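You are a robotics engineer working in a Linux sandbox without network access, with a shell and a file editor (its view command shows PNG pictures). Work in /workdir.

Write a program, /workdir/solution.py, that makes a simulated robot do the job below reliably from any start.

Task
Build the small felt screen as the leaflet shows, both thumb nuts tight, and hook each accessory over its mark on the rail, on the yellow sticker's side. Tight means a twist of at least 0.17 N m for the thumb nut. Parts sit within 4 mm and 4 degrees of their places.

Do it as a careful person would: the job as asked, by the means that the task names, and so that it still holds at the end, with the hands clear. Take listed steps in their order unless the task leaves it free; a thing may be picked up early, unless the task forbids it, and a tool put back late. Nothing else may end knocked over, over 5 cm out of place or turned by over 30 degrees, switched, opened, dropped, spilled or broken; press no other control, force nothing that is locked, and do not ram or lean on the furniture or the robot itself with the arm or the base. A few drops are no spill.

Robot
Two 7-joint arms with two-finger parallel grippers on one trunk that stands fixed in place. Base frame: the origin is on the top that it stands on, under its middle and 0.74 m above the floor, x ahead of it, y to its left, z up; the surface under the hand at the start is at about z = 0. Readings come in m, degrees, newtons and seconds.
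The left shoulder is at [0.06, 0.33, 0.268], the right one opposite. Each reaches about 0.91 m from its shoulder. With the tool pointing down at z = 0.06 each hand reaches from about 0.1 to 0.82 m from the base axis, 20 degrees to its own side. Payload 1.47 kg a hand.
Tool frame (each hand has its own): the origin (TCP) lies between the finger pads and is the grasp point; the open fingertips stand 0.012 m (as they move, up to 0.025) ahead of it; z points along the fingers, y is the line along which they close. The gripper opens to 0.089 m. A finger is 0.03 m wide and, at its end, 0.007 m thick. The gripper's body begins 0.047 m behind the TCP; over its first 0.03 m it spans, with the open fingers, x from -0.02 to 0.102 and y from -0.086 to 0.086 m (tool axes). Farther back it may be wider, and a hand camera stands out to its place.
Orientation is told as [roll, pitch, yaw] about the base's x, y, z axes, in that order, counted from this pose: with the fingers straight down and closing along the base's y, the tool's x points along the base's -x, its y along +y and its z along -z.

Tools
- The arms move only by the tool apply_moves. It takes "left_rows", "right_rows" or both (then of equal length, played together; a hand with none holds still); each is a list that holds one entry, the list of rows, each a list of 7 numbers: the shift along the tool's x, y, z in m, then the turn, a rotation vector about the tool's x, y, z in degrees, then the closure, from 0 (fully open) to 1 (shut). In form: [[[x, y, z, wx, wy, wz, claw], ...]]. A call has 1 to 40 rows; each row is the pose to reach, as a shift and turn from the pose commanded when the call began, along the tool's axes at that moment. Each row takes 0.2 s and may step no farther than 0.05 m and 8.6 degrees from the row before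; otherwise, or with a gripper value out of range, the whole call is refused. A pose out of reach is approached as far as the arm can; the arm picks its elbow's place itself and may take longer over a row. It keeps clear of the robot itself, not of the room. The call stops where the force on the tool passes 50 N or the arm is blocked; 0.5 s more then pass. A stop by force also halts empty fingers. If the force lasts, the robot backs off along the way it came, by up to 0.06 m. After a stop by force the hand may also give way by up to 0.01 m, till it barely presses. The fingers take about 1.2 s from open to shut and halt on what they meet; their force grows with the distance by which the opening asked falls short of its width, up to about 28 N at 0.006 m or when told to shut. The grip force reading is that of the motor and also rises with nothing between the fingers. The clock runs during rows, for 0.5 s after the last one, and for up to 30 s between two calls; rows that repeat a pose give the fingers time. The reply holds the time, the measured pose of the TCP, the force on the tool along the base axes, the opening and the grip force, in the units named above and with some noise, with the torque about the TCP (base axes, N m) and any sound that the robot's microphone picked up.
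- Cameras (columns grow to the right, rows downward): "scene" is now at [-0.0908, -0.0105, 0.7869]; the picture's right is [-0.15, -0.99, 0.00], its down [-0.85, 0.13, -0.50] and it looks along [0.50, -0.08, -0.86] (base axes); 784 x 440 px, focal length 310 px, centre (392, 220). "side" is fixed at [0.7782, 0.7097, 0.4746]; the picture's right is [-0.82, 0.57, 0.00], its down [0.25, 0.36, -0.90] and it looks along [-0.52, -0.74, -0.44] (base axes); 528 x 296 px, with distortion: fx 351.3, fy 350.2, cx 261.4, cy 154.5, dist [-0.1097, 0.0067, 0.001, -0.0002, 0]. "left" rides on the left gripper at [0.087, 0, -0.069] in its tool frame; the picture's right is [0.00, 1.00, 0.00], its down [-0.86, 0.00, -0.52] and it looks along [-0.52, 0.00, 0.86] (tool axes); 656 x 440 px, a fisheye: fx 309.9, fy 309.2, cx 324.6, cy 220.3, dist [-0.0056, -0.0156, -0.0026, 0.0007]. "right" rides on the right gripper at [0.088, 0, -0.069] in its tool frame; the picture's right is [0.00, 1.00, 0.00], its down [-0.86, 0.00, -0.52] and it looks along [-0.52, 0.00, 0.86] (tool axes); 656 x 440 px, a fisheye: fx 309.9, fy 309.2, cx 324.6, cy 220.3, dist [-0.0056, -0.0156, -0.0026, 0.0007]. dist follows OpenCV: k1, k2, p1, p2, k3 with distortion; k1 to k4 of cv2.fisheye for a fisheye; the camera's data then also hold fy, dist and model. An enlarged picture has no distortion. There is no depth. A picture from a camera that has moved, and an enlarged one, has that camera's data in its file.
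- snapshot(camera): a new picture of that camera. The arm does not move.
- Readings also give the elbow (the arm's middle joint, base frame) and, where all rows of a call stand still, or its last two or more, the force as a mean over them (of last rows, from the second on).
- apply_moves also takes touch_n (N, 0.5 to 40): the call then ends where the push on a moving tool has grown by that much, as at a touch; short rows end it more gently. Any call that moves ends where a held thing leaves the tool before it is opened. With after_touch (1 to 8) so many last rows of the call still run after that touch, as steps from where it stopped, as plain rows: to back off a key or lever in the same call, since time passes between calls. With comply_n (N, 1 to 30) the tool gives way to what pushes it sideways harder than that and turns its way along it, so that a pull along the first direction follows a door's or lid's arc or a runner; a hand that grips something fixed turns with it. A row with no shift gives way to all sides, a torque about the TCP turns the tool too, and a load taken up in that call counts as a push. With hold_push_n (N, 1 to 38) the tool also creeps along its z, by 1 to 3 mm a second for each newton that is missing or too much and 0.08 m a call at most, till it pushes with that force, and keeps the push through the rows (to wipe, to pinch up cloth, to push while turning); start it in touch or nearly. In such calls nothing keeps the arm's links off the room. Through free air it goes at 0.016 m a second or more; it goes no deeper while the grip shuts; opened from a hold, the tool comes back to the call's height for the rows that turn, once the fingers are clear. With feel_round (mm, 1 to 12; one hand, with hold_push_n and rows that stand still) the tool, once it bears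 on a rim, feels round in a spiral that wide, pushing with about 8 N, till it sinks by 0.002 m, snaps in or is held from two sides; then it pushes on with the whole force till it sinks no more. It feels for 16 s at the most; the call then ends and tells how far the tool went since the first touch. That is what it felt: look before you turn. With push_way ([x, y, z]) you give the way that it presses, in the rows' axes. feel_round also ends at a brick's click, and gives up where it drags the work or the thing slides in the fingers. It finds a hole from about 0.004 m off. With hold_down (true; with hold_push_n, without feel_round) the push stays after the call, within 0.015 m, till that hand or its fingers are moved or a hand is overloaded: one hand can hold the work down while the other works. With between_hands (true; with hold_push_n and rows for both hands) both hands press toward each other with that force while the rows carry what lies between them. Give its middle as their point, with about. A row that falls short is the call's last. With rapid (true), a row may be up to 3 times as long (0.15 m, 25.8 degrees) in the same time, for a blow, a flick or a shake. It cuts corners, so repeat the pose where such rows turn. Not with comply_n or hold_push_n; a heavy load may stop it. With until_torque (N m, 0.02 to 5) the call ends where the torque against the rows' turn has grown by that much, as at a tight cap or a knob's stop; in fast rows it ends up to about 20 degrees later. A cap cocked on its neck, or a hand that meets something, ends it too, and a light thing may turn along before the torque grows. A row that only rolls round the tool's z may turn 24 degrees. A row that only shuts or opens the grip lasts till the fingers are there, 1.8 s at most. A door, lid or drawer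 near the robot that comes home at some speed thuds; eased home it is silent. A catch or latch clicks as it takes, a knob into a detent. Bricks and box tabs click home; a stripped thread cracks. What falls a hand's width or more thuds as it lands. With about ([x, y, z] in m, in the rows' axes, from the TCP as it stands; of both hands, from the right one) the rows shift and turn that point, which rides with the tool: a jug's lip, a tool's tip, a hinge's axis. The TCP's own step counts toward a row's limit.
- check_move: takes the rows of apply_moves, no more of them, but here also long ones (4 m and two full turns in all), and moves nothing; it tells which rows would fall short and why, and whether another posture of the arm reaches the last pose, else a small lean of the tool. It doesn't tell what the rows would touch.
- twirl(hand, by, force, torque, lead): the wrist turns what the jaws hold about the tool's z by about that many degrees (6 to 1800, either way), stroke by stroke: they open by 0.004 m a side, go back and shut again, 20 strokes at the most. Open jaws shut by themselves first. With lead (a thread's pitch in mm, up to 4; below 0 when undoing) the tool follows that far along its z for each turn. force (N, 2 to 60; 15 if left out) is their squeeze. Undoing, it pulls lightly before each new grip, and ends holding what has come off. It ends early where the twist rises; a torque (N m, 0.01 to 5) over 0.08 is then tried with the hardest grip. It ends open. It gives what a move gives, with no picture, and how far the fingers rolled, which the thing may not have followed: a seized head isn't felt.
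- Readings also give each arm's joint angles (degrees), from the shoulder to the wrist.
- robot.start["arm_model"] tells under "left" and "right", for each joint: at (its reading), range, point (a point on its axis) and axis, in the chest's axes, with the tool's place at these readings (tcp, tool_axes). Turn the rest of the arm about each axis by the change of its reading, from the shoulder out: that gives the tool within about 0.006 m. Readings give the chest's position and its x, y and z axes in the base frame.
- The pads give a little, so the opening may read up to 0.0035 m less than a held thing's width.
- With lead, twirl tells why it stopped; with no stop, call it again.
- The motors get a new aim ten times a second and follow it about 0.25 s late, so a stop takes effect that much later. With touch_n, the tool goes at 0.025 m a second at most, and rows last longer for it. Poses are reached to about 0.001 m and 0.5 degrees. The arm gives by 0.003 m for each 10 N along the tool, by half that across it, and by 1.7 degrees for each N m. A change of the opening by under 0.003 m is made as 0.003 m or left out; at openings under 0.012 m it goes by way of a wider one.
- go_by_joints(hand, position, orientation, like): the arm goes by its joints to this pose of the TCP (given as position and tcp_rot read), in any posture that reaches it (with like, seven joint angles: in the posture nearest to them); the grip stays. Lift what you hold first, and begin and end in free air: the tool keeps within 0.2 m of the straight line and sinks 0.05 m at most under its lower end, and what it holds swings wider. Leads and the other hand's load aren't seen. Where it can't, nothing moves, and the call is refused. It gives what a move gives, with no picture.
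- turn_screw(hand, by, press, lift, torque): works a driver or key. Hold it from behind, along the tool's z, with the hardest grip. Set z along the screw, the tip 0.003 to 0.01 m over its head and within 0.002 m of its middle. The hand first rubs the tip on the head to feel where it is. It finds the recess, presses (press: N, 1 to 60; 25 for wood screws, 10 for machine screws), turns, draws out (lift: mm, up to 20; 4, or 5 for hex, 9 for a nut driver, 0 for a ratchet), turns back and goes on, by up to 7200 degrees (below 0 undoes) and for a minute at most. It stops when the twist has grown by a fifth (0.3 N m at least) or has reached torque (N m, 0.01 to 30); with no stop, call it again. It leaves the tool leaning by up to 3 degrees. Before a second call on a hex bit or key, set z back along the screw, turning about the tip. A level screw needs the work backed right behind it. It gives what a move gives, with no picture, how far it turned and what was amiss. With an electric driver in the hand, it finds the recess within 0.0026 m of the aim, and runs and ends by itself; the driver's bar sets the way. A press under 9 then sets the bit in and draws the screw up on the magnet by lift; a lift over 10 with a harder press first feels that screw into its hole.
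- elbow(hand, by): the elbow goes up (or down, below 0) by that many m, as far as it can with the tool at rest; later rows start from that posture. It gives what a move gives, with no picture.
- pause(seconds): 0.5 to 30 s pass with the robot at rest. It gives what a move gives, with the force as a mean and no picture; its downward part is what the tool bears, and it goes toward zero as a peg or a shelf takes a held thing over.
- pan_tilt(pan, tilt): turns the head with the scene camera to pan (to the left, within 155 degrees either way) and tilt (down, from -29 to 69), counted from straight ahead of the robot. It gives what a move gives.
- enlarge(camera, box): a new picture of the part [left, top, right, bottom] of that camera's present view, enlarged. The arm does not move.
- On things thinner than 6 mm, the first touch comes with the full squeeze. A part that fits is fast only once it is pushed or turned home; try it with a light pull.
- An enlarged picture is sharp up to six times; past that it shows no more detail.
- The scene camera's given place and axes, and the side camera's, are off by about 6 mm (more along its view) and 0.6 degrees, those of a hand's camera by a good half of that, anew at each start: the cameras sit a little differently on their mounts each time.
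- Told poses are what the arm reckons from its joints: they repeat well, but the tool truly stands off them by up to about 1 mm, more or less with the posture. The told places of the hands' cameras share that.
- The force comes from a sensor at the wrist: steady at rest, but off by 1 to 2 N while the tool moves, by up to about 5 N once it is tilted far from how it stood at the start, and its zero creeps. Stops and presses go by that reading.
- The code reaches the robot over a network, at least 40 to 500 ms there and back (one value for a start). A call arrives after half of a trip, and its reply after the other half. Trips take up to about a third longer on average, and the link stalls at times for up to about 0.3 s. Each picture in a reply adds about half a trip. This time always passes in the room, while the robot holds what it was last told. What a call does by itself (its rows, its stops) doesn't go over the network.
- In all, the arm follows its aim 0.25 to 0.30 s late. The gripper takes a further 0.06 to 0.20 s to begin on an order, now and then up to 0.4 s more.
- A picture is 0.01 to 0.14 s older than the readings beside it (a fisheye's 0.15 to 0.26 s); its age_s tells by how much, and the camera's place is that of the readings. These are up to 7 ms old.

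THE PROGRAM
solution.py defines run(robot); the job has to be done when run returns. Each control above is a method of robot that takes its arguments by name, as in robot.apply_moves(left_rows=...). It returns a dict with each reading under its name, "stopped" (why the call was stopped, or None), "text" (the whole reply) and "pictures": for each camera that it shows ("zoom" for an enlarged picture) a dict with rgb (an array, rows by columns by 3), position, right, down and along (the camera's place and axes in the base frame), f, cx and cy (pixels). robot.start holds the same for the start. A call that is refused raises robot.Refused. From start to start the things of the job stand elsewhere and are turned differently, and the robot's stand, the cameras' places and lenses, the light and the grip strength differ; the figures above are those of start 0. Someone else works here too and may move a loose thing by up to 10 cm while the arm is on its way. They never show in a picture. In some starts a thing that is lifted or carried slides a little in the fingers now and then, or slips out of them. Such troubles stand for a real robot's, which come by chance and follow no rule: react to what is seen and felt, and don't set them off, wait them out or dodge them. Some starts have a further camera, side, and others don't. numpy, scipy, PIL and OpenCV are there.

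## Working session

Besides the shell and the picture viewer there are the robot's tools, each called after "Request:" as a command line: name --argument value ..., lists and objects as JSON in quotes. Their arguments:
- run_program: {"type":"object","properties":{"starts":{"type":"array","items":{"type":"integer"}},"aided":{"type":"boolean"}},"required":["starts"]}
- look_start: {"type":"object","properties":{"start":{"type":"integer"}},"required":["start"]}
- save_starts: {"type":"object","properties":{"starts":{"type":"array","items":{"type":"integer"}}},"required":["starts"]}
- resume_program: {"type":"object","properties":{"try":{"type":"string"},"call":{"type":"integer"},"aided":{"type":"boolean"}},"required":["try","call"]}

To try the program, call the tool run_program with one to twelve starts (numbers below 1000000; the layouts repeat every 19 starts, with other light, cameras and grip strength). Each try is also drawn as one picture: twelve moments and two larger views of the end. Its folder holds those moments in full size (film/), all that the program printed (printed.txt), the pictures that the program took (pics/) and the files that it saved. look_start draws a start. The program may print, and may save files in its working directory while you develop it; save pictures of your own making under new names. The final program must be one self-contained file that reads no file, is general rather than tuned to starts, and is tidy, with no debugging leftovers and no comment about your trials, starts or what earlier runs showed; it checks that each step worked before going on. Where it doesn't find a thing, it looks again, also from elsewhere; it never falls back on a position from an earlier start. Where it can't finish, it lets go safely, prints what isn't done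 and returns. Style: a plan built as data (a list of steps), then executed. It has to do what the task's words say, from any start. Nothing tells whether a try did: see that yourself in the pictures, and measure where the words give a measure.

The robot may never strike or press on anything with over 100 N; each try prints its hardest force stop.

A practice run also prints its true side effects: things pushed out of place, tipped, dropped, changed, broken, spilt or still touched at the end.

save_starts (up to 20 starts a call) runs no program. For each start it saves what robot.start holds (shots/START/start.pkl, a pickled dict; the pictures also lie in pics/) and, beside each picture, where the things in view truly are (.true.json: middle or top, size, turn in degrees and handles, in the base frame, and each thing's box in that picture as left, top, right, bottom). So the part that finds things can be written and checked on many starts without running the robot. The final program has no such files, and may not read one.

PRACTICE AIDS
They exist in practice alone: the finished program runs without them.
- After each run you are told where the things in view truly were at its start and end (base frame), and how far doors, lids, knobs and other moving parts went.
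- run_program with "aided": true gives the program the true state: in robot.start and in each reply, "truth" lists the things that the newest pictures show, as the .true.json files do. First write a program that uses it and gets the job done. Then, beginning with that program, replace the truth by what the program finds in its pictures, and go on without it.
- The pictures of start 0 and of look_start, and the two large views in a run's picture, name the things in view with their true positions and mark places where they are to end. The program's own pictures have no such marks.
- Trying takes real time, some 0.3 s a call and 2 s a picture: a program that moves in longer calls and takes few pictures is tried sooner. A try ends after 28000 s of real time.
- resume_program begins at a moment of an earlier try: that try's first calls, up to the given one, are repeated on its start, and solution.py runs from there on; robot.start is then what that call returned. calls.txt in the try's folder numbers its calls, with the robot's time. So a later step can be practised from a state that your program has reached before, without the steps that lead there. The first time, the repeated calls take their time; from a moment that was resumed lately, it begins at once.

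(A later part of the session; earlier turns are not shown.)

Request:
run_program --starts '[181,182,183,184,185,186,187,188,189,190,191,192]' --aided false

```text
start 181: the program ran to its end; ended at 2020 s after 1000 calls; force stops 0; side effects: none; picture: runs/052_start181/film.png
truly, at the start (base frame, m): screen foot middle [0.185, -0.072, 0.016], turned -77.0 degrees; grooved post middle [0.185, -0.389, 0.101], turned -115.0 degrees; grooved post middle [0.248, -0.419, 0.101], turned -115.0 degrees; grey felt panel middle [0.395, -0.329, 0.045], turned 0.0 degrees; blue felt panel middle [0.395, -0.281, 0.045], turned 0.0 degrees; top rail middle [0.378, -0.037, 0.007], turned -96.0 degrees; pen cup middle [0.322, 0.187, 0.047], turned 148.0 degrees; card pocket middle [0.185, 0.162, 0.034], turned 110.0 degrees; clip dish middle [0.454, 0.195, 0.027], turned -55.0 degrees; headset hook middle [0.461, 0.061, 0.037], turned -13.0 degrees; thumb nut middle [0.472, -0.068, 0.011], turned -25.0 degrees; thumb nut middle [0.21, 0.401, 0.011], turned -89.0 degrees; panel holder middle [0.395, -0.305, 0.014], turned -90.0 degrees; leaflet middle [0.663, 0.003, 0.133], turned -89.0 degrees; post holder middle [0.217, -0.404, 0.014], turned -115.0 degrees
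truly, at the end (base frame, m): screen foot middle [0.185, -0.072, 0.016], turned -77.0 degrees; grooved post middle [0.23, -0.216, 0.099], turned -78.0 degrees; grooved post middle [0.164, 0.077, 0.099], turned -78.0 degrees; grey felt panel middle [0.197, -0.07, 0.065], turned -77.0 degrees; blue felt panel middle [0.197, -0.07, 0.131], turned -77.0 degrees; top rail middle [0.197, -0.071, 0.172], turned 103.0 degrees; pen cup middle [0.157, 0.02, 0.135], turned -77.0 degrees; card pocket middle [0.176, -0.042, 0.148], turned -77.0 degrees; clip dish middle [0.182, -0.108, 0.155], turned -77.0 degrees; headset hook middle [0.197, -0.169, 0.145], turned -77.0 degrees; thumb nut middle [0.164, 0.077, 0.19], turned 53.0 degrees; thumb nut middle [0.23, -0.216, 0.19], turned 173.0 degrees
rail at +0 mm along the foot: the rail slipped out of the fingers

start 182: the program ran to its end; ended at 1699 s after 973 calls; force stops 0; side effects: none; picture: runs/052_start182/film.png
truly, at the start (base frame, m): screen foot middle [0.371, -0.044, 0.016], turned -91.0 degrees; grooved post middle [0.227, -0.447, 0.101], turned -56.0 degrees; grooved post middle [0.285, -0.407, 0.101], turned -56.0 degrees; grey felt panel middle [0.502, -0.338, 0.045], turned 22.0 degrees; blue felt panel middle [0.484, -0.294, 0.045], turned 22.0 degrees; top rail middle [0.499, 0.052, 0.007], turned 81.0 degrees; pen cup middle [0.214, 0.353, 0.047], turned -88.0 degrees; card pocket middle [0.342, 0.219, 0.034], turned 137.0 degrees; clip dish middle [0.517, 0.292, 0.027], turned -123.0 degrees; headset hook middle [0.228, -0.096, 0.037], turned -123.0 degrees; thumb nut middle [0.086, 0.129, 0.011], turned -158.0 degrees; thumb nut middle [0.325, 0.305, 0.011], turned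 -59.0 degrees; panel holder middle [0.493, -0.316, 0.014], turned -68.0 degrees; post holder middle [0.256, -0.427, 0.014], turned -56.0 degrees; leaflet middle [0.656, 0.007, 0.133], turned -89.0 degrees
truly, at the end (base frame, m): screen foot middle [0.371, -0.044, 0.016], turned -91.0 degrees; grooved post middle [0.38, -0.194, 0.099], turned -92.0 degrees; grooved post middle [0.387, 0.106, 0.099], turned -92.0 degrees; grey felt panel middle [0.383, -0.044, 0.065], turned -91.0 degrees; blue felt panel middle [0.383, -0.044, 0.131], turned -91.0 degrees; top rail middle [0.384, -0.044, 0.172], turned -91.0 degrees; pen cup middle [0.367, 0.053, 0.135], turned -91.0 degrees; card pocket middle [0.37, -0.013, 0.148], turned -91.0 degrees; clip dish middle [0.361, -0.075, 0.155], turned -91.0 degrees; headset hook middle [0.359, -0.141, 0.145], turned -91.0 degrees; thumb nut middle [0.38, -0.194, 0.19], turned -125.0 degrees; thumb nut middle [0.387, 0.106, 0.19], turned 5.0 degrees
nut at -150 mm along the foot: the first nut is not where it was

start 183: the program ran to its end; ended at 2101 s after 1799 calls; force stops 0; side effects: none; picture: runs/052_start183/film.png
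truly, at the start (base frame, m): screen foot middle [0.18, -0.012, 0.016], turned -97.0 degrees; grooved post middle [0.428, -0.372, 0.101], turned -114.0 degrees; grooved post middle [0.492, -0.401, 0.101], turned -114.0 degrees; grey felt panel middle [0.363, -0.269, 0.045], turned -2.0 degrees; blue felt panel middle [0.365, -0.221, 0.045], turned -2.0 degrees; top rail middle [0.371, -0.012, 0.007], turned -92.0 degrees; pen cup middle [0.281, 0.227, 0.047], turned -44.0 degrees; card pocket middle [0.394, 0.224, 0.034], turned 70.0 degrees; clip dish middle [0.335, 0.328, 0.027], turned 123.0 degrees; headset hook middle [0.499, 0.341, 0.037], turned -12.0 degrees; thumb nut middle [0.204, 0.234, 0.011], turned -122.0 degrees; thumb nut middle [0.483, 0.088, 0.011], turned 69.0 degrees; panel holder middle [0.364, -0.245, 0.014], turned -92.0 degrees; leaflet middle [0.67, -0.061, 0.133], turned -92.0 degrees; post holder middle [0.46, -0.387, 0.014], turned -114.0 degrees
truly, at the end (base frame, m): screen foot middle [0.18, -0.012, 0.016], turned -97.0 degrees; grooved post middle [0.21, 0.135, 0.099], turned -98.0 degrees; grooved post middle [0.174, -0.163, 0.099], turned 82.0 degrees; grey felt panel middle [0.192, -0.014, 0.065], turned 83.0 degrees; blue felt panel middle [0.192, -0.013, 0.131], turned 83.0 degrees; top rail middle [0.192, -0.013, 0.172], turned 83.0 degrees; pen cup middle [0.185, 0.085, 0.135], turned -97.0 degrees; card pocket middle [0.182, 0.02, 0.148], turned -97.0 degrees; clip dish middle [0.166, -0.042, 0.155], turned -97.0 degrees; headset hook middle [0.159, -0.106, 0.145], turned -97.0 degrees; thumb nut middle [0.174, -0.163, 0.19], turned 27.0 degrees; thumb nut middle [0.21, 0.135, 0.19], turned -85.0 degrees
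headset hook at +96 mm along the foot: the left hand fell short (out of reach)
headset hook at +96 mm along the foot: the left hand fell short (out of reach)

start 184: the program ran to its end; ended at 1614 s after 753 calls; force stops 0; side effects: none; picture: runs/052_start184/film.png
truly, at the start (base frame, m): screen foot middle [0.317, -0.036, 0.016], turned 97.0 degrees; grooved post middle [0.374, -0.406, 0.101], turned -111.0 degrees; grooved post middle [0.439, -0.431, 0.101], turned -111.0 degrees; grey felt panel middle [0.339, -0.303, 0.045], turned 0.0 degrees; blue felt panel middle [0.339, -0.255, 0.045], turned 0.0 degrees; top rail middle [0.149, -0.011, 0.007], turned 78.0 degrees; pen cup middle [0.33, 0.33, 0.047], turned -125.0 degrees; card pocket middle [0.444, -0.019, 0.034], turned 168.0 degrees; clip dish middle [0.21, 0.245, 0.027], turned 39.0 degrees; headset hook middle [0.224, 0.379, 0.037], turned -147.0 degrees; thumb nut middle [0.433, 0.246, 0.011], turned -155.0 degrees; thumb nut middle [0.329, 0.251, 0.011], turned 150.0 degrees; leaflet middle [0.654, 0.002, 0.133], turned -90.0 degrees; panel holder middle [0.339, -0.279, 0.014], turned -90.0 degrees; post holder middle [0.406, -0.418, 0.014], turned -111.0 degrees
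truly, at the end (base frame, m): screen foot middle [0.317, -0.036, 0.016], turned 97.0 degrees; grooved post middle [0.287, 0.111, 0.099], turned 96.0 degrees; grooved post middle [0.322, -0.187, 0.099], turned -84.0 degrees; grey felt panel middle [0.304, -0.037, 0.065], turned 97.0 degrees; blue felt panel middle [0.304, -0.038, 0.131], turned 97.0 degrees; top rail middle [0.304, -0.039, 0.172], turned -83.0 degrees; pen cup middle [0.333, -0.133, 0.135], turned 97.0 degrees; card pocket middle [0.321, -0.069, 0.148], turned 97.0 degrees; clip dish middle [0.322, -0.004, 0.155], turned 97.0 degrees; headset hook middle [0.315, 0.058, 0.145], turned 97.0 degrees; thumb nut middle [0.322, -0.187, 0.19], turned -179.0 degrees; thumb nut middle [0.287, 0.111, 0.19], turned -45.0 degrees

start 185: the program ran to its end; ended at 1609 s after 1061 calls; force stops 0; side effects: none; picture: runs/052_start185/film.png
truly, at the start (base frame, m): screen foot middle [0.313, -0.111, 0.016], turned -94.0 degrees; grooved post middle [0.228, -0.543, 0.101], turned -95.0 degrees; grooved post middle [0.298, -0.549, 0.101], turned -95.0 degrees; grey felt panel middle [0.297, -0.461, 0.045], turned -12.0 degrees; blue felt panel middle [0.307, -0.414, 0.045], turned -12.0 degrees; top rail middle [0.457, -0.132, 0.007], turned -76.0 degrees; pen cup middle [0.181, 0.286, 0.047], turned 136.0 degrees; card pocket middle [0.47, 0.302, 0.034], turned 88.0 degrees; clip dish middle [0.372, 0.255, 0.027], turned 66.0 degrees; headset hook middle [0.299, 0.141, 0.037], turned -34.0 degrees; thumb nut middle [0.176, -0.036, 0.011], turned 47.0 degrees; thumb nut middle [0.171, 0.197, 0.011], turned -97.0 degrees; leaflet middle [0.643, 0.0, 0.133], turned -86.0 degrees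; panel holder middle [0.302, -0.437, 0.014], turned -102.0 degrees; post holder middle [0.263, -0.546, 0.014], turned -95.0 degrees
truly, at the end (base frame, m): screen foot middle [0.313, -0.111, 0.016], turned -94.0 degrees; grooved post middle [0.335, 0.038, 0.099], turned -94.0 degrees; grooved post middle [0.316, -0.261, 0.099], turned 86.0 degrees; grey felt panel middle [0.325, -0.111, 0.065], turned -94.0 degrees; blue felt panel middle [0.325, -0.111, 0.131], turned -94.0 degrees; top rail middle [0.326, -0.111, 0.172], turned -94.0 degrees; pen cup middle [0.314, -0.013, 0.135], turned -94.0 degrees; card pocket middle [0.314, -0.079, 0.148], turned -94.0 degrees; clip dish middle [0.301, -0.142, 0.155], turned -94.0 degrees; headset hook middle [0.297, -0.205, 0.145], turned -94.0 degrees; thumb nut middle [0.335, 0.038, 0.19], turned 52.0 degrees; thumb nut middle [0.315, -0.26, 0.19], turned 136.0 degrees; post holder middle [0.263, -0.546, 0.014], turned -95.0 degrees

start 186: the program ran to its end; ended at 1707 s after 894 calls; force stops 0; side effects: none; picture: runs/052_start186/film.png
truly, at the start (base frame, m): screen foot middle [0.302, -0.214, 0.016], turned -86.0 degrees; grooved post middle [0.241, -0.636, 0.101], turned -107.0 degrees; grooved post middle [0.308, -0.657, 0.101], turned -107.0 degrees; grey felt panel middle [0.445, -0.532, 0.045], turned -4.0 degrees; blue felt panel middle [0.449, -0.484, 0.045], turned -4.0 degrees; top rail middle [0.422, -0.259, 0.007], turned -90.0 degrees; pen cup middle [0.421, 0.028, 0.047], turned -171.0 degrees; card pocket middle [0.487, -0.066, 0.034], turned -42.0 degrees; clip dish middle [0.092, -0.148, 0.027], turned 128.0 degrees; headset hook middle [0.151, 0.059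, 0.037], turned -135.0 degrees; thumb nut middle [0.334, 0.009, 0.011], turned 118.0 degrees; thumb nut middle [0.398, -0.045, 0.011], turned 14.0 degrees; leaflet middle [0.672, -0.235, 0.133], turned -90.0 degrees; panel holder middle [0.447, -0.508, 0.014], turned -94.0 degrees; post holder middle [0.275, -0.647, 0.014], turned -107.0 degrees
truly, at the end (base frame, m): screen foot middle [0.302, -0.214, 0.016], turned -86.0 degrees; grooved post middle [0.303, -0.063, 0.099], turned -86.0 degrees; grooved post middle [0.326, -0.362, 0.099], turned 93.0 degrees; grey felt panel middle [0.315, -0.213, 0.065], turned -86.0 degrees; blue felt panel middle [0.315, -0.212, 0.131], turned -86.0 degrees; top rail middle [0.314, -0.212, 0.172], turned -85.0 degrees; pen cup middle [0.288, -0.119, 0.135], turned -85.0 degrees; card pocket middle [0.298, -0.182, 0.148], turned -85.0 degrees; clip dish middle [0.294, -0.246, 0.155], turned -85.0 degrees; headset hook middle [0.3, -0.309, 0.145], turned -85.0 degrees; thumb nut middle [0.303, -0.063, 0.19], turned -20.0 degrees; thumb nut middle [0.326, -0.362, 0.19], turned 173.0 degrees; post holder middle [0.274, -0.647, 0.014], turned -107.0 degrees

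start 187: the program ran to its end; ended at 1590 s after 937 calls; force stops 0; side effects: none; picture: runs/052_start187/film.png
truly, at the start (base frame, m): screen foot middle [0.32, 0.018, 0.016], turned -88.0 degrees; grooved post middle [0.392, -0.386, 0.101], turned -58.0 degrees; grooved post middle [0.451, -0.349, 0.101], turned -58.0 degrees; grey felt panel middle [0.33, -0.256, 0.045], turned 8.0 degrees; blue felt panel middle [0.324, -0.209, 0.045], turned 8.0 degrees; top rail middle [0.415, 0.092, 0.007], turned -89.0 degrees; pen cup middle [0.405, 0.484, 0.047], turned -101.0 degrees; card pocket middle [0.246, 0.327, 0.034], turned -58.0 degrees; clip dish middle [0.433, 0.355, 0.027], turned -70.0 degrees; headset hook middle [0.572, 0.338, 0.037], turned -17.0 degrees; thumb nut middle [0.154, -0.045, 0.011], turned 75.0 degrees; thumb nut middle [0.223, -0.104, 0.011], turned -126.0 degrees; leaflet middle [0.584, 0.014, 0.133], turned -88.0 degrees; panel holder middle [0.327, -0.232, 0.014], turned -82.0 degrees; post holder middle [0.422, -0.367, 0.014], turned -58.0 degrees
truly, at the end (base frame, m): screen foot middle [0.32, 0.018, 0.016], turned -88.0 degrees; grooved post middle [0.327, 0.169, 0.099], turned -89.0 degrees; grooved post middle [0.338, -0.131, 0.099], turned -89.0 degrees; grey felt panel middle [0.333, 0.019, 0.065], turned -88.0 degrees; blue felt panel middle [0.333, 0.019, 0.131], turned -88.0 degrees; top rail middle [0.333, 0.019, 0.172], turned -88.0 degrees; pen cup middle [0.311, 0.113, 0.135], turned -88.0 degrees; card pocket middle [0.317, 0.051, 0.148], turned -88.0 degrees; clip dish middle [0.312, -0.014, 0.155], turned -88.0 degrees; headset hook middle [0.314, -0.078, 0.145], turned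 -88.0 degrees; thumb nut middle [0.338, -0.131, 0.19], turned -67.0 degrees; thumb nut middle [0.327, 0.169, 0.19], turned -112.0 degrees

start 188: the program ran to its end; ended at 1515 s after 838 calls; force stops 0; side effects: none; picture: runs/052_start188/film.png
truly, at the start (base frame, m): screen foot middle [0.317, 0.039, 0.016], turned -88.0 degrees; grooved post middle [0.303, -0.352, 0.101], turned -83.0 degrees; grooved post middle [0.372, -0.344, 0.101], turned -83.0 degrees; grey felt panel middle [0.309, -0.24, 0.045], turned 13.0 degrees; blue felt panel middle [0.298, -0.193, 0.045], turned 13.0 degrees; top rail middle [0.429, 0.027, 0.007], turned -94.0 degrees; pen cup middle [0.402, 0.362, 0.047], turned -116.0 degrees; card pocket middle [0.216, 0.031, 0.034], turned 175.0 degrees; clip dish middle [0.171, 0.437, 0.027], turned 176.0 degrees; headset hook middle [0.51, 0.194, 0.037], turned -17.0 degrees; thumb nut middle [0.132, 0.129, 0.011], turned 121.0 degrees; thumb nut middle [0.418, 0.498, 0.011], turned -5.0 degrees; panel holder middle [0.304, -0.217, 0.014], turned -77.0 degrees; leaflet middle [0.663, 0.073, 0.133], turned -91.0 degrees; post holder middle [0.338, -0.348, 0.014], turned -83.0 degrees
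truly, at the end (base frame, m): screen foot middle [0.317, 0.039, 0.016], turned -88.0 degrees; grooved post middle [0.335, -0.11, 0.099], turned -89.0 degrees; grooved post middle [0.325, 0.19, 0.099], turned -89.0 degrees; grey felt panel middle [0.33, 0.04, 0.065], turned -88.0 degrees; blue felt panel middle [0.33, 0.04, 0.131], turned -88.0 degrees; top rail middle [0.33, 0.04, 0.172], turned 92.0 degrees; pen cup middle [0.307, 0.134, 0.135], turned -88.0 degrees; card pocket middle [0.314, 0.07, 0.148], turned -88.0 degrees; clip dish middle [0.308, 0.008, 0.155], turned -88.0 degrees; headset hook middle [0.311, -0.059, 0.145], turned -88.0 degrees; thumb nut middle [0.335, -0.11, 0.19], turned -141.0 degrees; thumb nut middle [0.325, 0.19, 0.19], turned -179.0 degrees

start 189: the program ran to its end; ended at 1529 s after 751 calls; force stops 0; side effects: none; picture: runs/052_start189/film.png
truly, at the start (base frame, m): screen foot middle [0.344, -0.09, 0.016], turned -96.0 degrees; grooved post middle [0.188, -0.484, 0.101], turned -83.0 degrees; grooved post middle [0.257, -0.476, 0.101], turned -83.0 degrees; grey felt panel middle [0.382, -0.363, 0.045], turned -1.0 degrees; blue felt panel middle [0.383, -0.315, 0.045], turned -1.0 degrees; top rail middle [0.199, -0.066, 0.007], turned -98.0 degrees; pen cup middle [0.4, 0.292, 0.047], turned -12.0 degrees; card pocket middle [0.179, 0.233, 0.034], turned -76.0 degrees; clip dish middle [0.47, 0.166, 0.027], turned 120.0 degrees; headset hook middle [0.274, 0.196, 0.037], turned -148.0 degrees; thumb nut middle [0.51, -0.091, 0.011], turned -23.0 degrees; thumb nut middle [0.481, 0.071, 0.011], turned -116.0 degrees; panel holder middle [0.382, -0.339, 0.014], turned -91.0 degrees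; leaflet middle [0.663, -0.014, 0.133], turned -92.0 degrees
truly, at the end (base frame, m): screen foot middle [0.344, -0.09, 0.016], turned -96.0 degrees; grooved post middle [0.341, -0.241, 0.099], turned -97.0 degrees; grooved post middle [0.372, 0.057, 0.099], turned -97.0 degrees; grey felt panel middle [0.357, -0.092, 0.065], turned -96.0 degrees; blue felt panel middle [0.357, -0.092, 0.131], turned -96.0 degrees; top rail middle [0.357, -0.091, 0.172], turned 84.0 degrees; pen cup middle [0.347, 0.004, 0.135], turned -96.0 degrees; card pocket middle [0.345, -0.06, 0.148], turned -96.0 degrees; clip dish middle [0.331, -0.12, 0.155], turned -96.0 degrees; headset hook middle [0.325, -0.183, 0.145], turned -96.0 degrees; thumb nut middle [0.372, 0.057, 0.19], turned -172.0 degrees; thumb nut middle [0.341, -0.241, 0.19], turned -25.0 degrees

start 190: the program ran to its end; ended at 1512 s after 826 calls; force stops 0; side effects: none; picture: runs/052_start190/film.png
truly, at the start (base frame, m): screen foot middle [0.315, -0.002, 0.016], turned -94.0 degrees; grooved post middle [0.405, -0.431, 0.101], turned -70.0 degrees; grooved post middle [0.47, -0.407, 0.101], turned -70.0 degrees; grey felt panel middle [0.376, -0.324, 0.045], turned 0.0 degrees; blue felt panel middle [0.376, -0.276, 0.045], turned 0.0 degrees; top rail middle [0.411, -0.079, 0.007], turned -89.0 degrees; pen cup middle [0.554, 0.354, 0.047], turned 100.0 degrees; card pocket middle [0.16, 0.014, 0.034], turned 38.0 degrees; clip dish middle [0.216, 0.302, 0.027], turned -62.0 degrees; headset hook middle [0.507, 0.272, 0.037], turned -69.0 degrees; thumb nut middle [0.167, 0.129, 0.011], turned 93.0 degrees; thumb nut middle [0.331, 0.392, 0.011], turned 13.0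 degrees; leaflet middle [0.592, -0.033, 0.133], turned -88.0 degrees; panel holder middle [0.376, -0.3, 0.014], turned -90.0 degrees; post holder middle [0.438, -0.419, 0.014], turned -70.0 degrees
truly, at the end (base frame, m): screen foot middle [0.315, -0.002, 0.016], turned -94.0 degrees; grooved post middle [0.339, 0.146, 0.099], turned -95.0 degrees; grooved post middle [0.316, -0.152, 0.099], turned -95.0 degrees; grey felt panel middle [0.327, -0.003, 0.065], turned -94.0 degrees; blue felt panel middle [0.327, -0.003, 0.131], turned 86.0 degrees; top rail middle [0.328, -0.002, 0.172], turned 86.0 degrees; pen cup middle [0.316, 0.094, 0.135], turned -94.0 degrees; card pocket middle [0.316, 0.029, 0.148], turned -94.0 degrees; clip dish middle [0.303, -0.033, 0.155], turned -94.0 degrees; headset hook middle [0.298, -0.097, 0.145], turned -94.0 degrees; thumb nut middle [0.339, 0.146, 0.19], turned -171.0 degrees; thumb nut middle [0.316, -0.152, 0.19], turned -1.0 degrees

start 191: the program ran to its end; ended at 1521 s after 827 calls; force stops 0; side effects: none; picture: runs/052_start191/film.png
truly, at the start (base frame, m): screen foot middle [0.329, -0.377, 0.016], turned -91.0 degrees; grooved post middle [0.637, -0.652, 0.101], turned -23.0 degrees; grooved post middle [0.664, -0.587, 0.101], turned -23.0 degrees; grey felt panel middle [0.683, -0.437, 0.045], turned 57.0 degrees; blue felt panel middle [0.643, -0.411, 0.045], turned 57.0 degrees; top rail middle [0.507, -0.243, 0.007], turned -46.0 degrees; pen cup middle [0.275, 0.089, 0.047], turned 64.0 degrees; card pocket middle [0.446, -0.083, 0.034], turned 155.0 degrees; clip dish middle [0.157, -0.135, 0.027], turned 177.0 degrees; headset hook middle [0.287, -0.07,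 0.037], turned -116.0 degrees; thumb nut middle [0.344, 0.025, 0.011], turned 49.0 degrees; thumb nut middle [0.167, 0.017, 0.011], turned 33.0 degrees; leaflet middle [0.624, -0.038, 0.133], turned -47.0 degrees; post holder middle [0.65, -0.62, 0.014], turned -23.0 degrees; panel holder middle [0.663, -0.424, 0.014], turned -33.0 degrees
truly, at the end (base frame, m): screen foot middle [0.329, -0.377, 0.016], turned -91.0 degrees; grooved post middle [0.34, -0.528, 0.099], turned 88.0 degrees; grooved post middle [0.343, -0.228, 0.099], turned 88.0 degrees; grey felt panel middle [0.342, -0.378, 0.065], turned 89.0 degrees; blue felt panel middle [0.342, -0.377, 0.131], turned -91.0 degrees; top rail middle [0.342, -0.377, 0.172], turned -90.0 degrees; pen cup middle [0.325, -0.281, 0.135], turned -90.0 degrees; card pocket middle [0.328, -0.345, 0.148], turned -90.0 degrees; clip dish middle [0.319, -0.408, 0.155], turned -90.0 degrees; headset hook middle [0.319, -0.472, 0.145], turned -90.0 degrees; thumb nut middle [0.34, -0.528, 0.19], turned 3.0 degrees; thumb nut middle [0.343, -0.228, 0.19], turned -170.0 degrees

start 192: the program ran to its end; ended at 1812 s after 1088 calls; force stops 0; side effects: none; picture: runs/052_start192/film.png
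truly, at the start (base frame, m): screen foot middle [0.403, -0.203, 0.016], turned -45.0 degrees; grooved post middle [0.605, -0.539, 0.101], turned -63.0 degrees; grooved post middle [0.667, -0.507, 0.101], turned -63.0 degrees; grey felt panel middle [0.694, -0.354, 0.045], turned 41.0 degrees; blue felt panel middle [0.662, -0.318, 0.045], turned 41.0 degrees; top rail middle [0.35, -0.395, 0.007], turned -17.0 degrees; pen cup middle [0.288, 0.092, 0.047], turned 113.0 degrees; card pocket middle [0.17, -0.289, 0.034], turned 41.0 degrees; clip dish middle [0.116, 0.04, 0.027], turned 55.0 degrees; headset hook middle [0.167, 0.185, 0.037], turned 128.0 degrees; thumb nut middle [0.507, -0.09, 0.011], turned -130.0 degrees; thumb nut middle [0.157, -0.068, 0.011], turned -84.0 degrees; leaflet middle [0.631, 0.011, 0.133], turned -47.0 degrees; panel holder middle [0.678, -0.336, 0.014], turned -49.0 degrees; post holder middle [0.636, -0.523, 0.014], turned -63.0 degrees
truly, at the end (base frame, m): screen foot middle [0.403, -0.203, 0.016], turned -45.0 degrees; grooved post middle [0.306, -0.088, 0.099], turned 134.0 degrees; grooved post middle [0.517, -0.301, 0.099], turned -46.0 degrees; grey felt panel middle [0.412, -0.194, 0.065], turned -45.0 degrees; blue felt panel middle [0.412, -0.194, 0.131], turned -45.0 degrees; top rail middle [0.411, -0.194, 0.172], turned 135.0 degrees; pen cup middle [0.33, -0.139, 0.135], turned -45.0 degrees; card pocket middle [0.38, -0.183, 0.148], turned -45.0 degrees; clip dish middle [0.419, -0.233, 0.155], turned -45.0 degrees; headset hook middle [0.463, -0.278, 0.145], turned -45.0 degrees; thumb nut middle [0.517, -0.301, 0.19], turned 69.0 degrees; thumb nut middle [0.306, -0.088, 0.19], turned -121.0 degrees
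rail at +0 mm along the foot: the rail slipped out of the fingers
```

```bash
cd /workdir && cat dev/chk.py && python3 dev/chk.py <<'EOF'
181 185 -72 -77 230 -216 164 77 197 -70 197 -70 197 -71 157 20 176 -42 182 -108 197 -169 164 77 230 -216
182 371 -44 -91 380 -194 387 106 383 -44 383 -44 384 -44 367 53 370 -13 361 -75 359 -141 380 -194 387 106
183 180 -12 -97 210 135 174 -163 192 -14 192 -13 192 -13 185 85 182 20 166 -42 159 -106 174 -163 210 135
184 317 -36 97 287 111 322 -187 304 -37 304 -38 304 -39 333 -133 321 -69 322 -4 315 58 322 -187 287 111
185 313 -111 -94 335 38 316 -261 325 -111 325 -111 326 -111 314 -13 314 -79 301 -142 297 -205 335 38 315 -260
186 302 -214 -86 303 -63 326 -362 315 -213 315 -212 314 -212 288 -119 298 -182 294 -246 300 -309 303 -63 326 -362
187 320 18 -88 327 169 338 -131 333 19 333 19 333 19 311 113 317 51 312 -14 314 -78 338 -131 327 169
188 317 39 -88 335 -110 325 190 330 40 330 40 330 40 307 134 314 70 308 8 311 -59 335 -110 325 190
189 344 -90 -96 341 -241 372 57 357 -92 357 -92 357 -91 347 4 345 -60 331 -120 325 -183 372 57 341 -241
190 315 -2 -94 339 146 316 -152 327 -3 327 -3 328 -2 316 94 316 29 303 -33 298 -97 339 146 316 -152
191 329 -377 -91 340 -528 343 -228 342 -378 342 -377 342 -377 325 -281 328 -345 319 -408 319 -472 340 -528 343 -228
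192 403 -203 -45 306 -88 517 -301 412 -194 412 -194 411 -194 330 -139 380 -183 419 -233 463 -278 517 -301 306 -88
EOF
for s in 181 182 183 184 185 186 187 188 189 190 191 192; do echo "== $s"; cat runs/052_start$s/printed.txt; done; ls runs/052_start183; cmp solution.py dev/final_v8.py && echo same
```

```text
import numpy as np,sys
# per start: foot x y yaw; two posts; grey; blue; rail; cup; pocket; dish; hook; two nuts (x y in mm)
def check(text):
  for line in text.strip().splitlines():
    v=list(map(float,line.split())); s=int(v[0]); f=np.array(v[1:3]); P=np.array(v[4:]).reshape(-1,2)
    best=None
    for yaw in v[3]+np.linspace(-.5,.5,11):
        a=np.radians(yaw); R=np.array([[np.cos(a),np.sin(a)],[-np.sin(a),np.cos(a)]]); L=(P-f)@R.T
        want=np.array([(np.sign(L[0,0])*150,12.5),(np.sign(L[1,0])*150,12.5),(0,12.5),(0,12.5),(0,12.5),(-96,-8.2),(-32,-3.2),(32,-11.2),(96,-11.7),(np.sign(L[9,0])*150,12.5),(np.sign(L[10,0])*150,12.5)])
        d=L-want; c=(d[:2,1]**2).sum()
        if best is None or c<best[0]: best=c,d
    d=best[1]; print(s,'max %.1f |'%np.linalg.norm(d,axis=1).max(),' '.join('%+.0f,%+.0f'%tuple(x) for x in d))
if __name__=='__main__': check(sys.stdin.read())
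181 max 2.5 | +0,-0 +0,-0 +1,-0 +1,-0 +2,-1 +0,+1 +1,+1 +2,+0 +1,+2 +0,-0 +0,-0
182 max 2.3 | -0,-0 -0,+0 -0,-1 -0,-1 -0,+0 -1,+2 +1,+1 -1,+2 +1,+2 -0,-0 -0,+0
183 max 2.2 | +0,-0 +1,-0 +1,-0 -0,-0 -0,-0 -1,+2 -0,+1 -1,+1 -0,+2 +1,-0 +0,-0
184 max 4.2 | -1,+0 -1,+0 +1,+1 -0,+1 -1,+1 -2,+4 -1,+3 -1,+3 -2,+3 -1,+0 -1,+0
185 max 3.6 | -0,+0 -0,-0 -1,-1 -1,-1 -1,+0 -2,+3 +0,+2 -0,+1 -1,+2 -0,+0 -1,-1
186 max 2.8 | -0,+0 -1,+0 +0,+1 -1,+1 -1,-0 +0,+2 -0,+2 -1,+1 -1,+2 -0,+0 -1,+0
187 max 2.8 | -1,+0 -0,+0 -1,+1 -1,+1 -1,+1 +1,+3 -1,+1 -0,+2 -0,+2 -0,+0 -1,+0
188 max 3.0 | -0,+1 -1,+1 -1,+1 -1,+1 -1,+1 +1,+1 +1,+1 -1,+1 +2,+2 -0,+1 -1,+1
189 max 2.8 | +1,+0 +1,+0 +1,+1 +1,+1 -0,+1 +2,+2 +2,+1 -1,+1 -2,+2 +1,+0 +1,+0
190 max 2.1 | +1,+0 -1,+0 +0,-0 +0,-0 -1,+0 +0,+2 +1,+2 -0,+2 +0,+2 +1,+0 -1,+0
191 max 3.2 | +1,+0 +1,-0 +1,+1 -0,+0 -0,+0 +0,+3 +0,+2 -1,+2 -1,+3 +1,+0 +1,-0
192 max 1.9 | +0,-1 -0,-0 -0,+0 -0,+0 -1,-0 -1,+1 +2,+1 +1,+1 -0,+2 -0,-0 +0,-1
== 181
rail at +0 mm along the foot: the rail slipped out of the fingers
== 182
nut at -150 mm along the foot: the first nut is not where it was
== 183
headset hook at +96 mm along the foot: the left hand fell short (out of reach)
headset hook at +96 mm along the foot: the left hand fell short (out of reach)
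== 184
== 185
== 186
== 187
== 188
== 189
== 190
== 191
== 192
rail at +0 mm along the foot: the rail slipped out of the fingers
calls.txt
film
film.png
pics
printed.txt
solution.py
same
```

View /workdir/runs/052_start183/film.png

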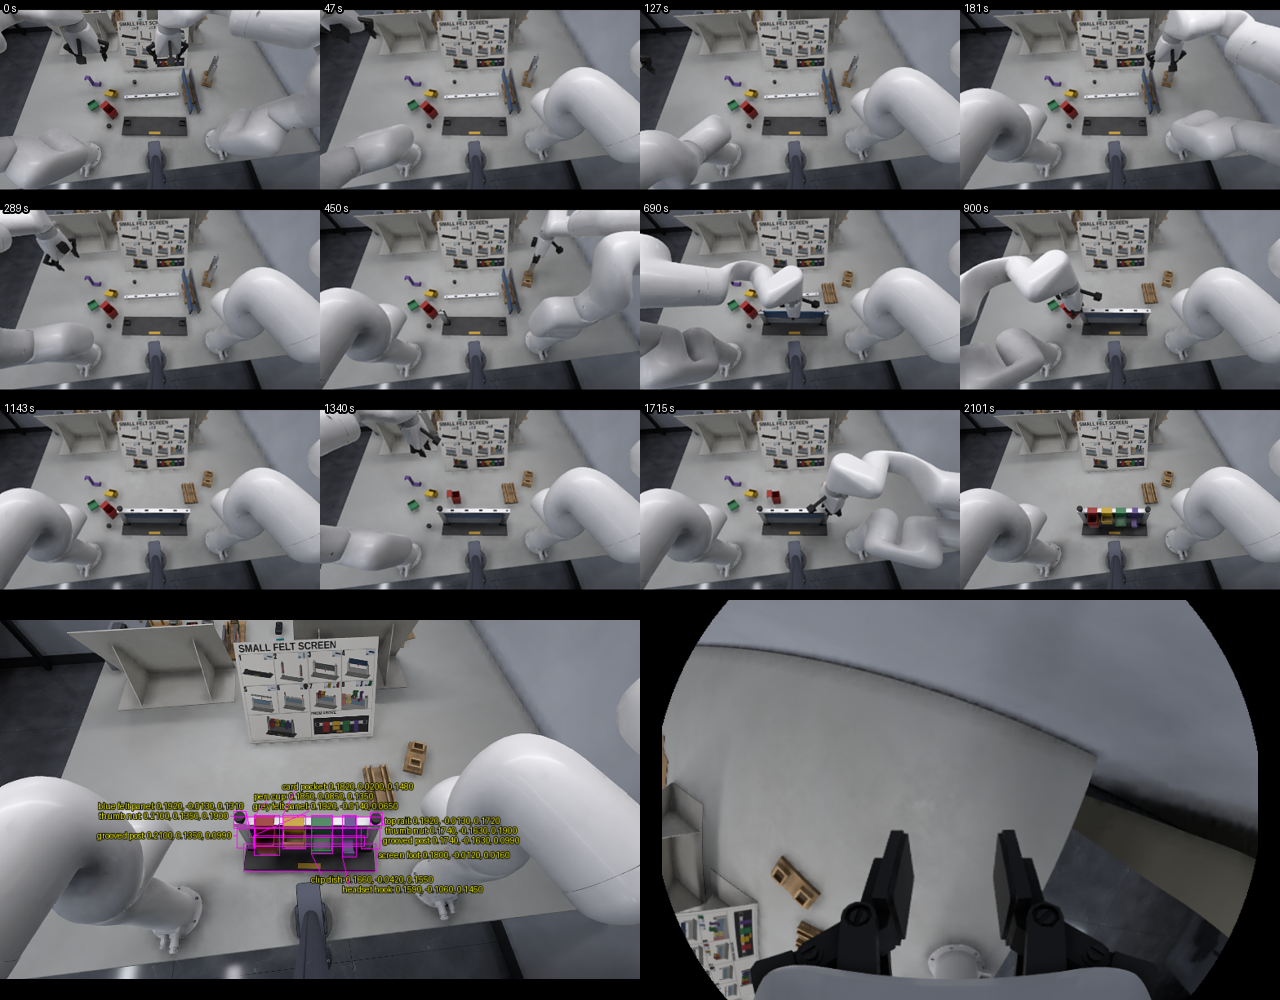

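```bash
cd /workdir; grep -nE "def hang|def hook|accessor|ACCESS" solution.py | head -40; ls runs/052_start184/film
```

```text
1:"""Builds the small felt screen of the leaflet and hangs its four accessories on the rail.
311:def accessory_shape(colour, width, height, depth, rim):
1125:def accessory(colour, width, height, depth, rim):
1126:    shape = accessory_shape(colour, width, height, depth, rim)
1180:        "pen cup": accessory("red", 46, 93, 41, 75),
1181:        "card pocket": accessory("yellow", 50, 68, 31, 40),
1182:        "clip dish": accessory("green", 48, 53, 47, 20),
1183:        "headset hook": accessory("purple", 26, 73, 48, 0),
2048:    def hook_on(self, arm, place, onto):
2049:        """Hangs an accessory on the rail: its back goes against the rail, then its hook down over it."""
00_0s.png
01_37s.png
02_116s.png
03_166s.png
04_238s.png
05_328s.png
06_511s.png
07_703s.png
08_870s.png
09_1067s.png
10_1408s.png
11_1614s.png
```

View /workdir/runs/052_start184/film.png

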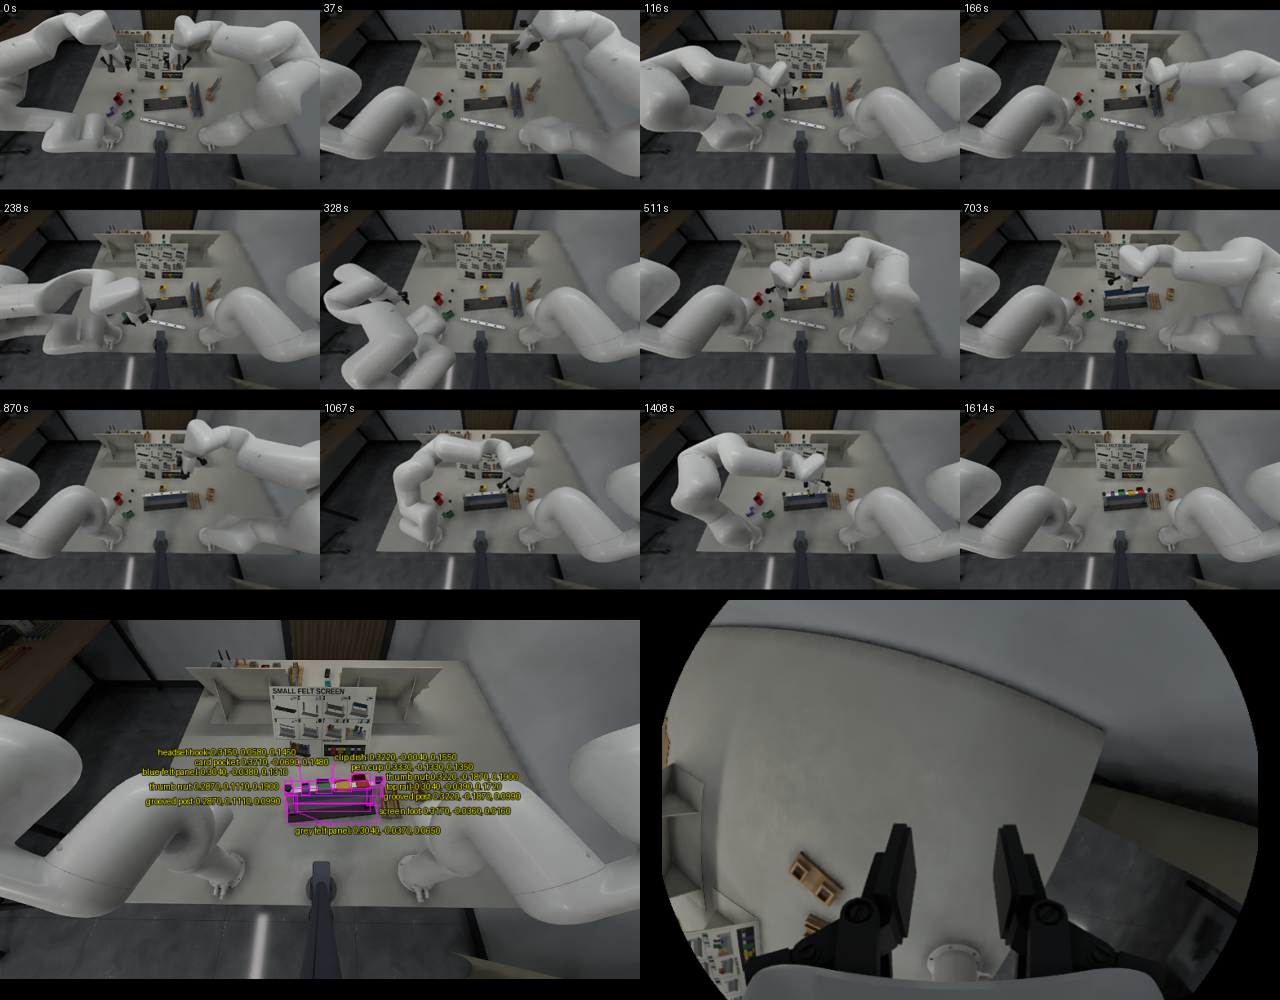

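```bash
cd /workdir && sed -n 311,330p solution.py; sed -n 2040,2085p solution.py; grep -nE "^PLAN" -B22 -A18 solution.py | cut -c1-130; cat dev/acc.py | head -30
python3 - <<'EOF'
import numpy as np
rng=np.random.default_rng(0); n=400000
u=lambda *v: np.array(v,float)+rng.uniform(-.5,.5,(n,len(v)))
f=u(317,-36); a=np.radians(u(97)[:,0]); cup=u(333,-133); p1=u(287,111); p2=u(322,-187); rail=u(304,-39)
def L(P):
    d=P-f; return np.stack([d[:,0]*np.cos(a)+d[:,1]*np.sin(a), -d[:,0]*np.sin(a)+d[:,1]*np.cos(a)],1)
w=np.exp(-((L(p1)-(150,12.5))**2).sum(1)/2/.3**2-((L(p2)-(-150,12.5))**2).sum(1)/2/.3**2)
for name,d in (('foot frame',L(cup)-(-96,-8.2)),('rail frame',L(cup)-L(rail)-(-96,-20.7))):
    e=np.linalg.norm(d,axis=1); m=np.average(e,weights=w)
    print(name,np.average(d,0,weights=w).round(1),'dist %.2f +- %.2f'%(m,np.sqrt(np.average((e-m)**2,weights=w))),'P(>4)=%.2f'%np.average(e>4,weights=w))
EOF
```

```text
def accessory_shape(colour, width, height, depth, rim):
    """The origin lies under the middle of the hook's gap, and y points to the hook's lip."""
    shape, xs, front = Shape(colour), span(0, width - 2 if rim else width), -13.9 - depth
    shape.box(xs, (-13.5, 13.5), (height - 3, height), "top", 0.2)
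    shape.box(xs, (-13.5, -10.5), (0, height - 3), "sides", 0.2)
    shape.box(xs, (10.5, 13.5), (height - 17, height - 3), "bottom sides", 0.2)
    for x in xs:
        shape.line((x * 0.99, -10, height - 2.8), (x * 0.99, 10, height - 2.8))
    if rim:
        shape.box(span(0, width), (front, -13.5), (0, rim), "top bottom")
        shape.rectangle(span(0, width - 4.6), (front + 2.3, -15.8), rim - 0.2)
        for x in span(0, width - 0.8):
            shape.line((x, front + 0.4, 0), (x, front + 0.4, rim))
    else:
        shape.box(span(0, width - 2), (front + 5.5, -13.5), (0, 5.5), "top bottom", 0.2)
        shape.box(xs, (front, front + 5.5), (0, 24.3), inset=0.2)
    across = (4 - width / 2, width / 2 - 4)
    shape.paint(colour, (0,), (0,), (height,))
    shape.paint(colour, across, (front + 4, -18), (rim or 6,))
    shape.paint(colour, across, (9, -9), (height,))
            arm.move(frame(*goal[:2, 3], arm.pose[2, 3], heading(arm.pose @ FINGERS_DOWN)) @ FINGERS_DOWN, 1 * MM)
        while rolled > 0 and arm.width > NUT_OPENING - 9 * MM:
            arm.call("twirl", hand=arm.side, by=-1800, lead=-1.0)
            rolled -= max(abs(arm.reply.get("fingers rolled", 0.0)), 200)
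        arm.open_to(NUT_OPENING)
        nut.lost = True
        raise Setback(f"the {nut.name} does not run down the thread")

    def hook_on(self, arm, place, onto):
        """Hangs an accessory on the rail: its back goes against the rail, then its hook down over it."""
        clear = STUD_TOP + 12 * MM - place[2, 3]
        site = self.line_up(arm, place @ frame(y=-8 * MM), onto, RAIL_TOP, (clear, 40 * MM))
        goal = site @ place
        arm.reach(raised(goal @ frame(y=-4 * MM), 24.5 * MM) @ inverse(arm.hold), 3 * MM, touch_n=4)
        for push in (1.3 * MM, 2.6 * MM, 0):
            arm.move(raised(goal @ frame(y=push), 19 * MM) @ inverse(arm.hold), 1 * MM, rest=2)
            if self.press_home(arm, goal, slack=4 * MM):
                self.straighten(arm, goal, place)
                return
            arm.rise(5 * MM, 2 * MM)
        raise Setback(f"the {arm.load.name} does not go over the rail")


# ---------------------------------------------------------------- the job

@dataclass
class Step:
    """A kind of part, the way it goes in, its place on the foot, and the kind of part it goes onto."""
    part: str
    method: object
    place: np.ndarray
    onto: str

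    def __str__(self):
        return f"{self.part} at {self.place[0, 3] / MM:+.0f} mm along the foot"


PLAN = [
    Step("post", Fitter.plant, on_screen(-150, 10), "foot"),
    Step("post", Fitter.plant, on_screen(150, 10), "foot"),
    Step("grey panel", Fitter.slide_in, on_screen(0, 32), "post"),
    Step("blue panel", Fitter.slide_in, on_screen(0, 98), "post"),
    Step("rail", Fitter.lay_on, on_screen(0, 165), "post"),
    Step("nut", Fitter.screw_on, on_screen(-150, 179), "post"),
    Step("nut", Fitter.screw_on, on_screen(150, 179), "post"),
    Step("card pocket", Fitter.hook_on, on_screen(-32, 114), "rail"),
2055-            arm.move(raised(goal @ frame(y=push), 19 * MM) @ inverse(arm.hold), 1 * MM, rest=2)
2056-            if self.press_home(arm, goal, slack=4 * MM):
2057-                self.straighten(arm, goal, place)
2058-                return
2059-            arm.rise(5 * MM, 2 * MM)
2060-        raise Setback(f"the {arm.load.name} does not go over the rail")
2061-
2062-
2063-# ---------------------------------------------------------------- the job
2064-
2065-@dataclass
2066-class Step:
2067-    """A kind of part, the way it goes in, its place on the foot, and the kind of part it goes onto."""
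2068-    part: str
2069-    method: object
2070-    place: np.ndarray
2071-    onto: str
2072-
2073-    def __str__(self):
2074-        return f"{self.part} at {self.place[0, 3] / MM:+.0f} mm along the foot"
2075-
2076-
2077:PLAN = [
2078-    Step("post", Fitter.plant, on_screen(-150, 10), "foot"),
2079-    Step("post", Fitter.plant, on_screen(150, 10), "foot"),
2080-    Step("grey panel", Fitter.slide_in, on_screen(0, 32), "post"),
2081-    Step("blue panel", Fitter.slide_in, on_screen(0, 98), "post"),
2082-    Step("rail", Fitter.lay_on, on_screen(0, 165), "post"),
2083-    Step("nut", Fitter.screw_on, on_screen(-150, 179), "post"),
2084-    Step("nut", Fitter.screw_on, on_screen(150, 179), "post"),
2085-    Step("card pocket", Fitter.hook_on, on_screen(-32, 114), "rail"),
2086-    Step("pen cup", Fitter.hook_on, on_screen(-96, 89), "rail"),
2087-    Step("headset hook", Fitter.hook_on, on_screen(96, 109), "rail"),
2088-    Step("clip dish", Fitter.hook_on, on_screen(32, 129), "rail"),
2089-]
2090-ATTEMPTS = 7
2091-
2092-
2093-class Builder(Fitter):
2094-    """Carries out steps, and sets things right after a setback."""
2095-
import sys,glob,re,numpy as np
from scipy.spatial.transform import Rotation as R
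rows={}
for d in sorted(sum([glob.glob('/workdir/runs/%s_*'%a) for a in sys.argv[1:]],[])):
    L=open(d+'/log.txt').read().splitlines(); cur=None; recs={}
    for l in L:
        m=re.match(r'TAKE (.*?) (left|right) \S+ \((.*) \| (.*)\)',l)
        if m:
            e=list(map(float,m[4].split())); M=R.from_euler('xyz',e,degrees=True).as_matrix()
            cur=recs[m[1].split()[-1]]=dict(s=np.sign(M[0,0]),tilt=np.degrees(np.arcsin(M[2,0])),arm=m[2][0],h=[],slide=0,site=[])
        m=re.search(r'true-est (\S+) (\S+) (\S+)',l)
        if m and cur:
            v=np.array(list(map(float,m.groups())))*(cur['s'],1,1)
            if l.startswith('last'): cur['last']=v
            if l.startswith('hold'): cur['h'].append(v)
            if l.startswith('NOTE slide'): cur['slide']=1
        m=re.match(r'CONFIRM .*?\((\S+) ',l)
        if m and cur: cur['c']=float(m[1])*cur['s']
        if l.startswith('EVAL'):
            for n,x in re.findall(r'(cup|pocket|dish|hook) (-?\d+),',l):
                r=recs.get(n)
                if r and 'c' in r: r['e']=float(x)*r['s']; rows.setdefault(n,[]).append(r)
np.set_printoptions(precision=1,suppress=True)
for n,rs in rows.items():
    print(n,len(rs),'last',np.mean([r['last'] for r in rs],0),np.std([r['last'] for r in rs],0),'hold',np.mean([r['h'][-1] for r in rs if not r['slide']],0),np.std([r['h'][-1] for r in rs if not r['slide']],0),'end %.1f+-%.1f'%(np.mean([r['e'] for r in rs]),np.std([r['e'] for r in rs])),'confirm %.1f'%np.mean([r['c'] for r in rs]))
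    print('   ',' '.join('%s%d%s:%.1f/%.1f/%.1f/%d'%(r['arm'],round(r['tilt']),'S'*r['slide'],r['last'][0],r['h'][-1][0],r['c'],r['e']) for r in rs))
foot frame [-1.9  3.6] dist 4.08 +- 0.40 P(>4)=0.57
rail frame [-0.7  2.9] dist 3.01 +- 0.45 P(>4)=0.01
```

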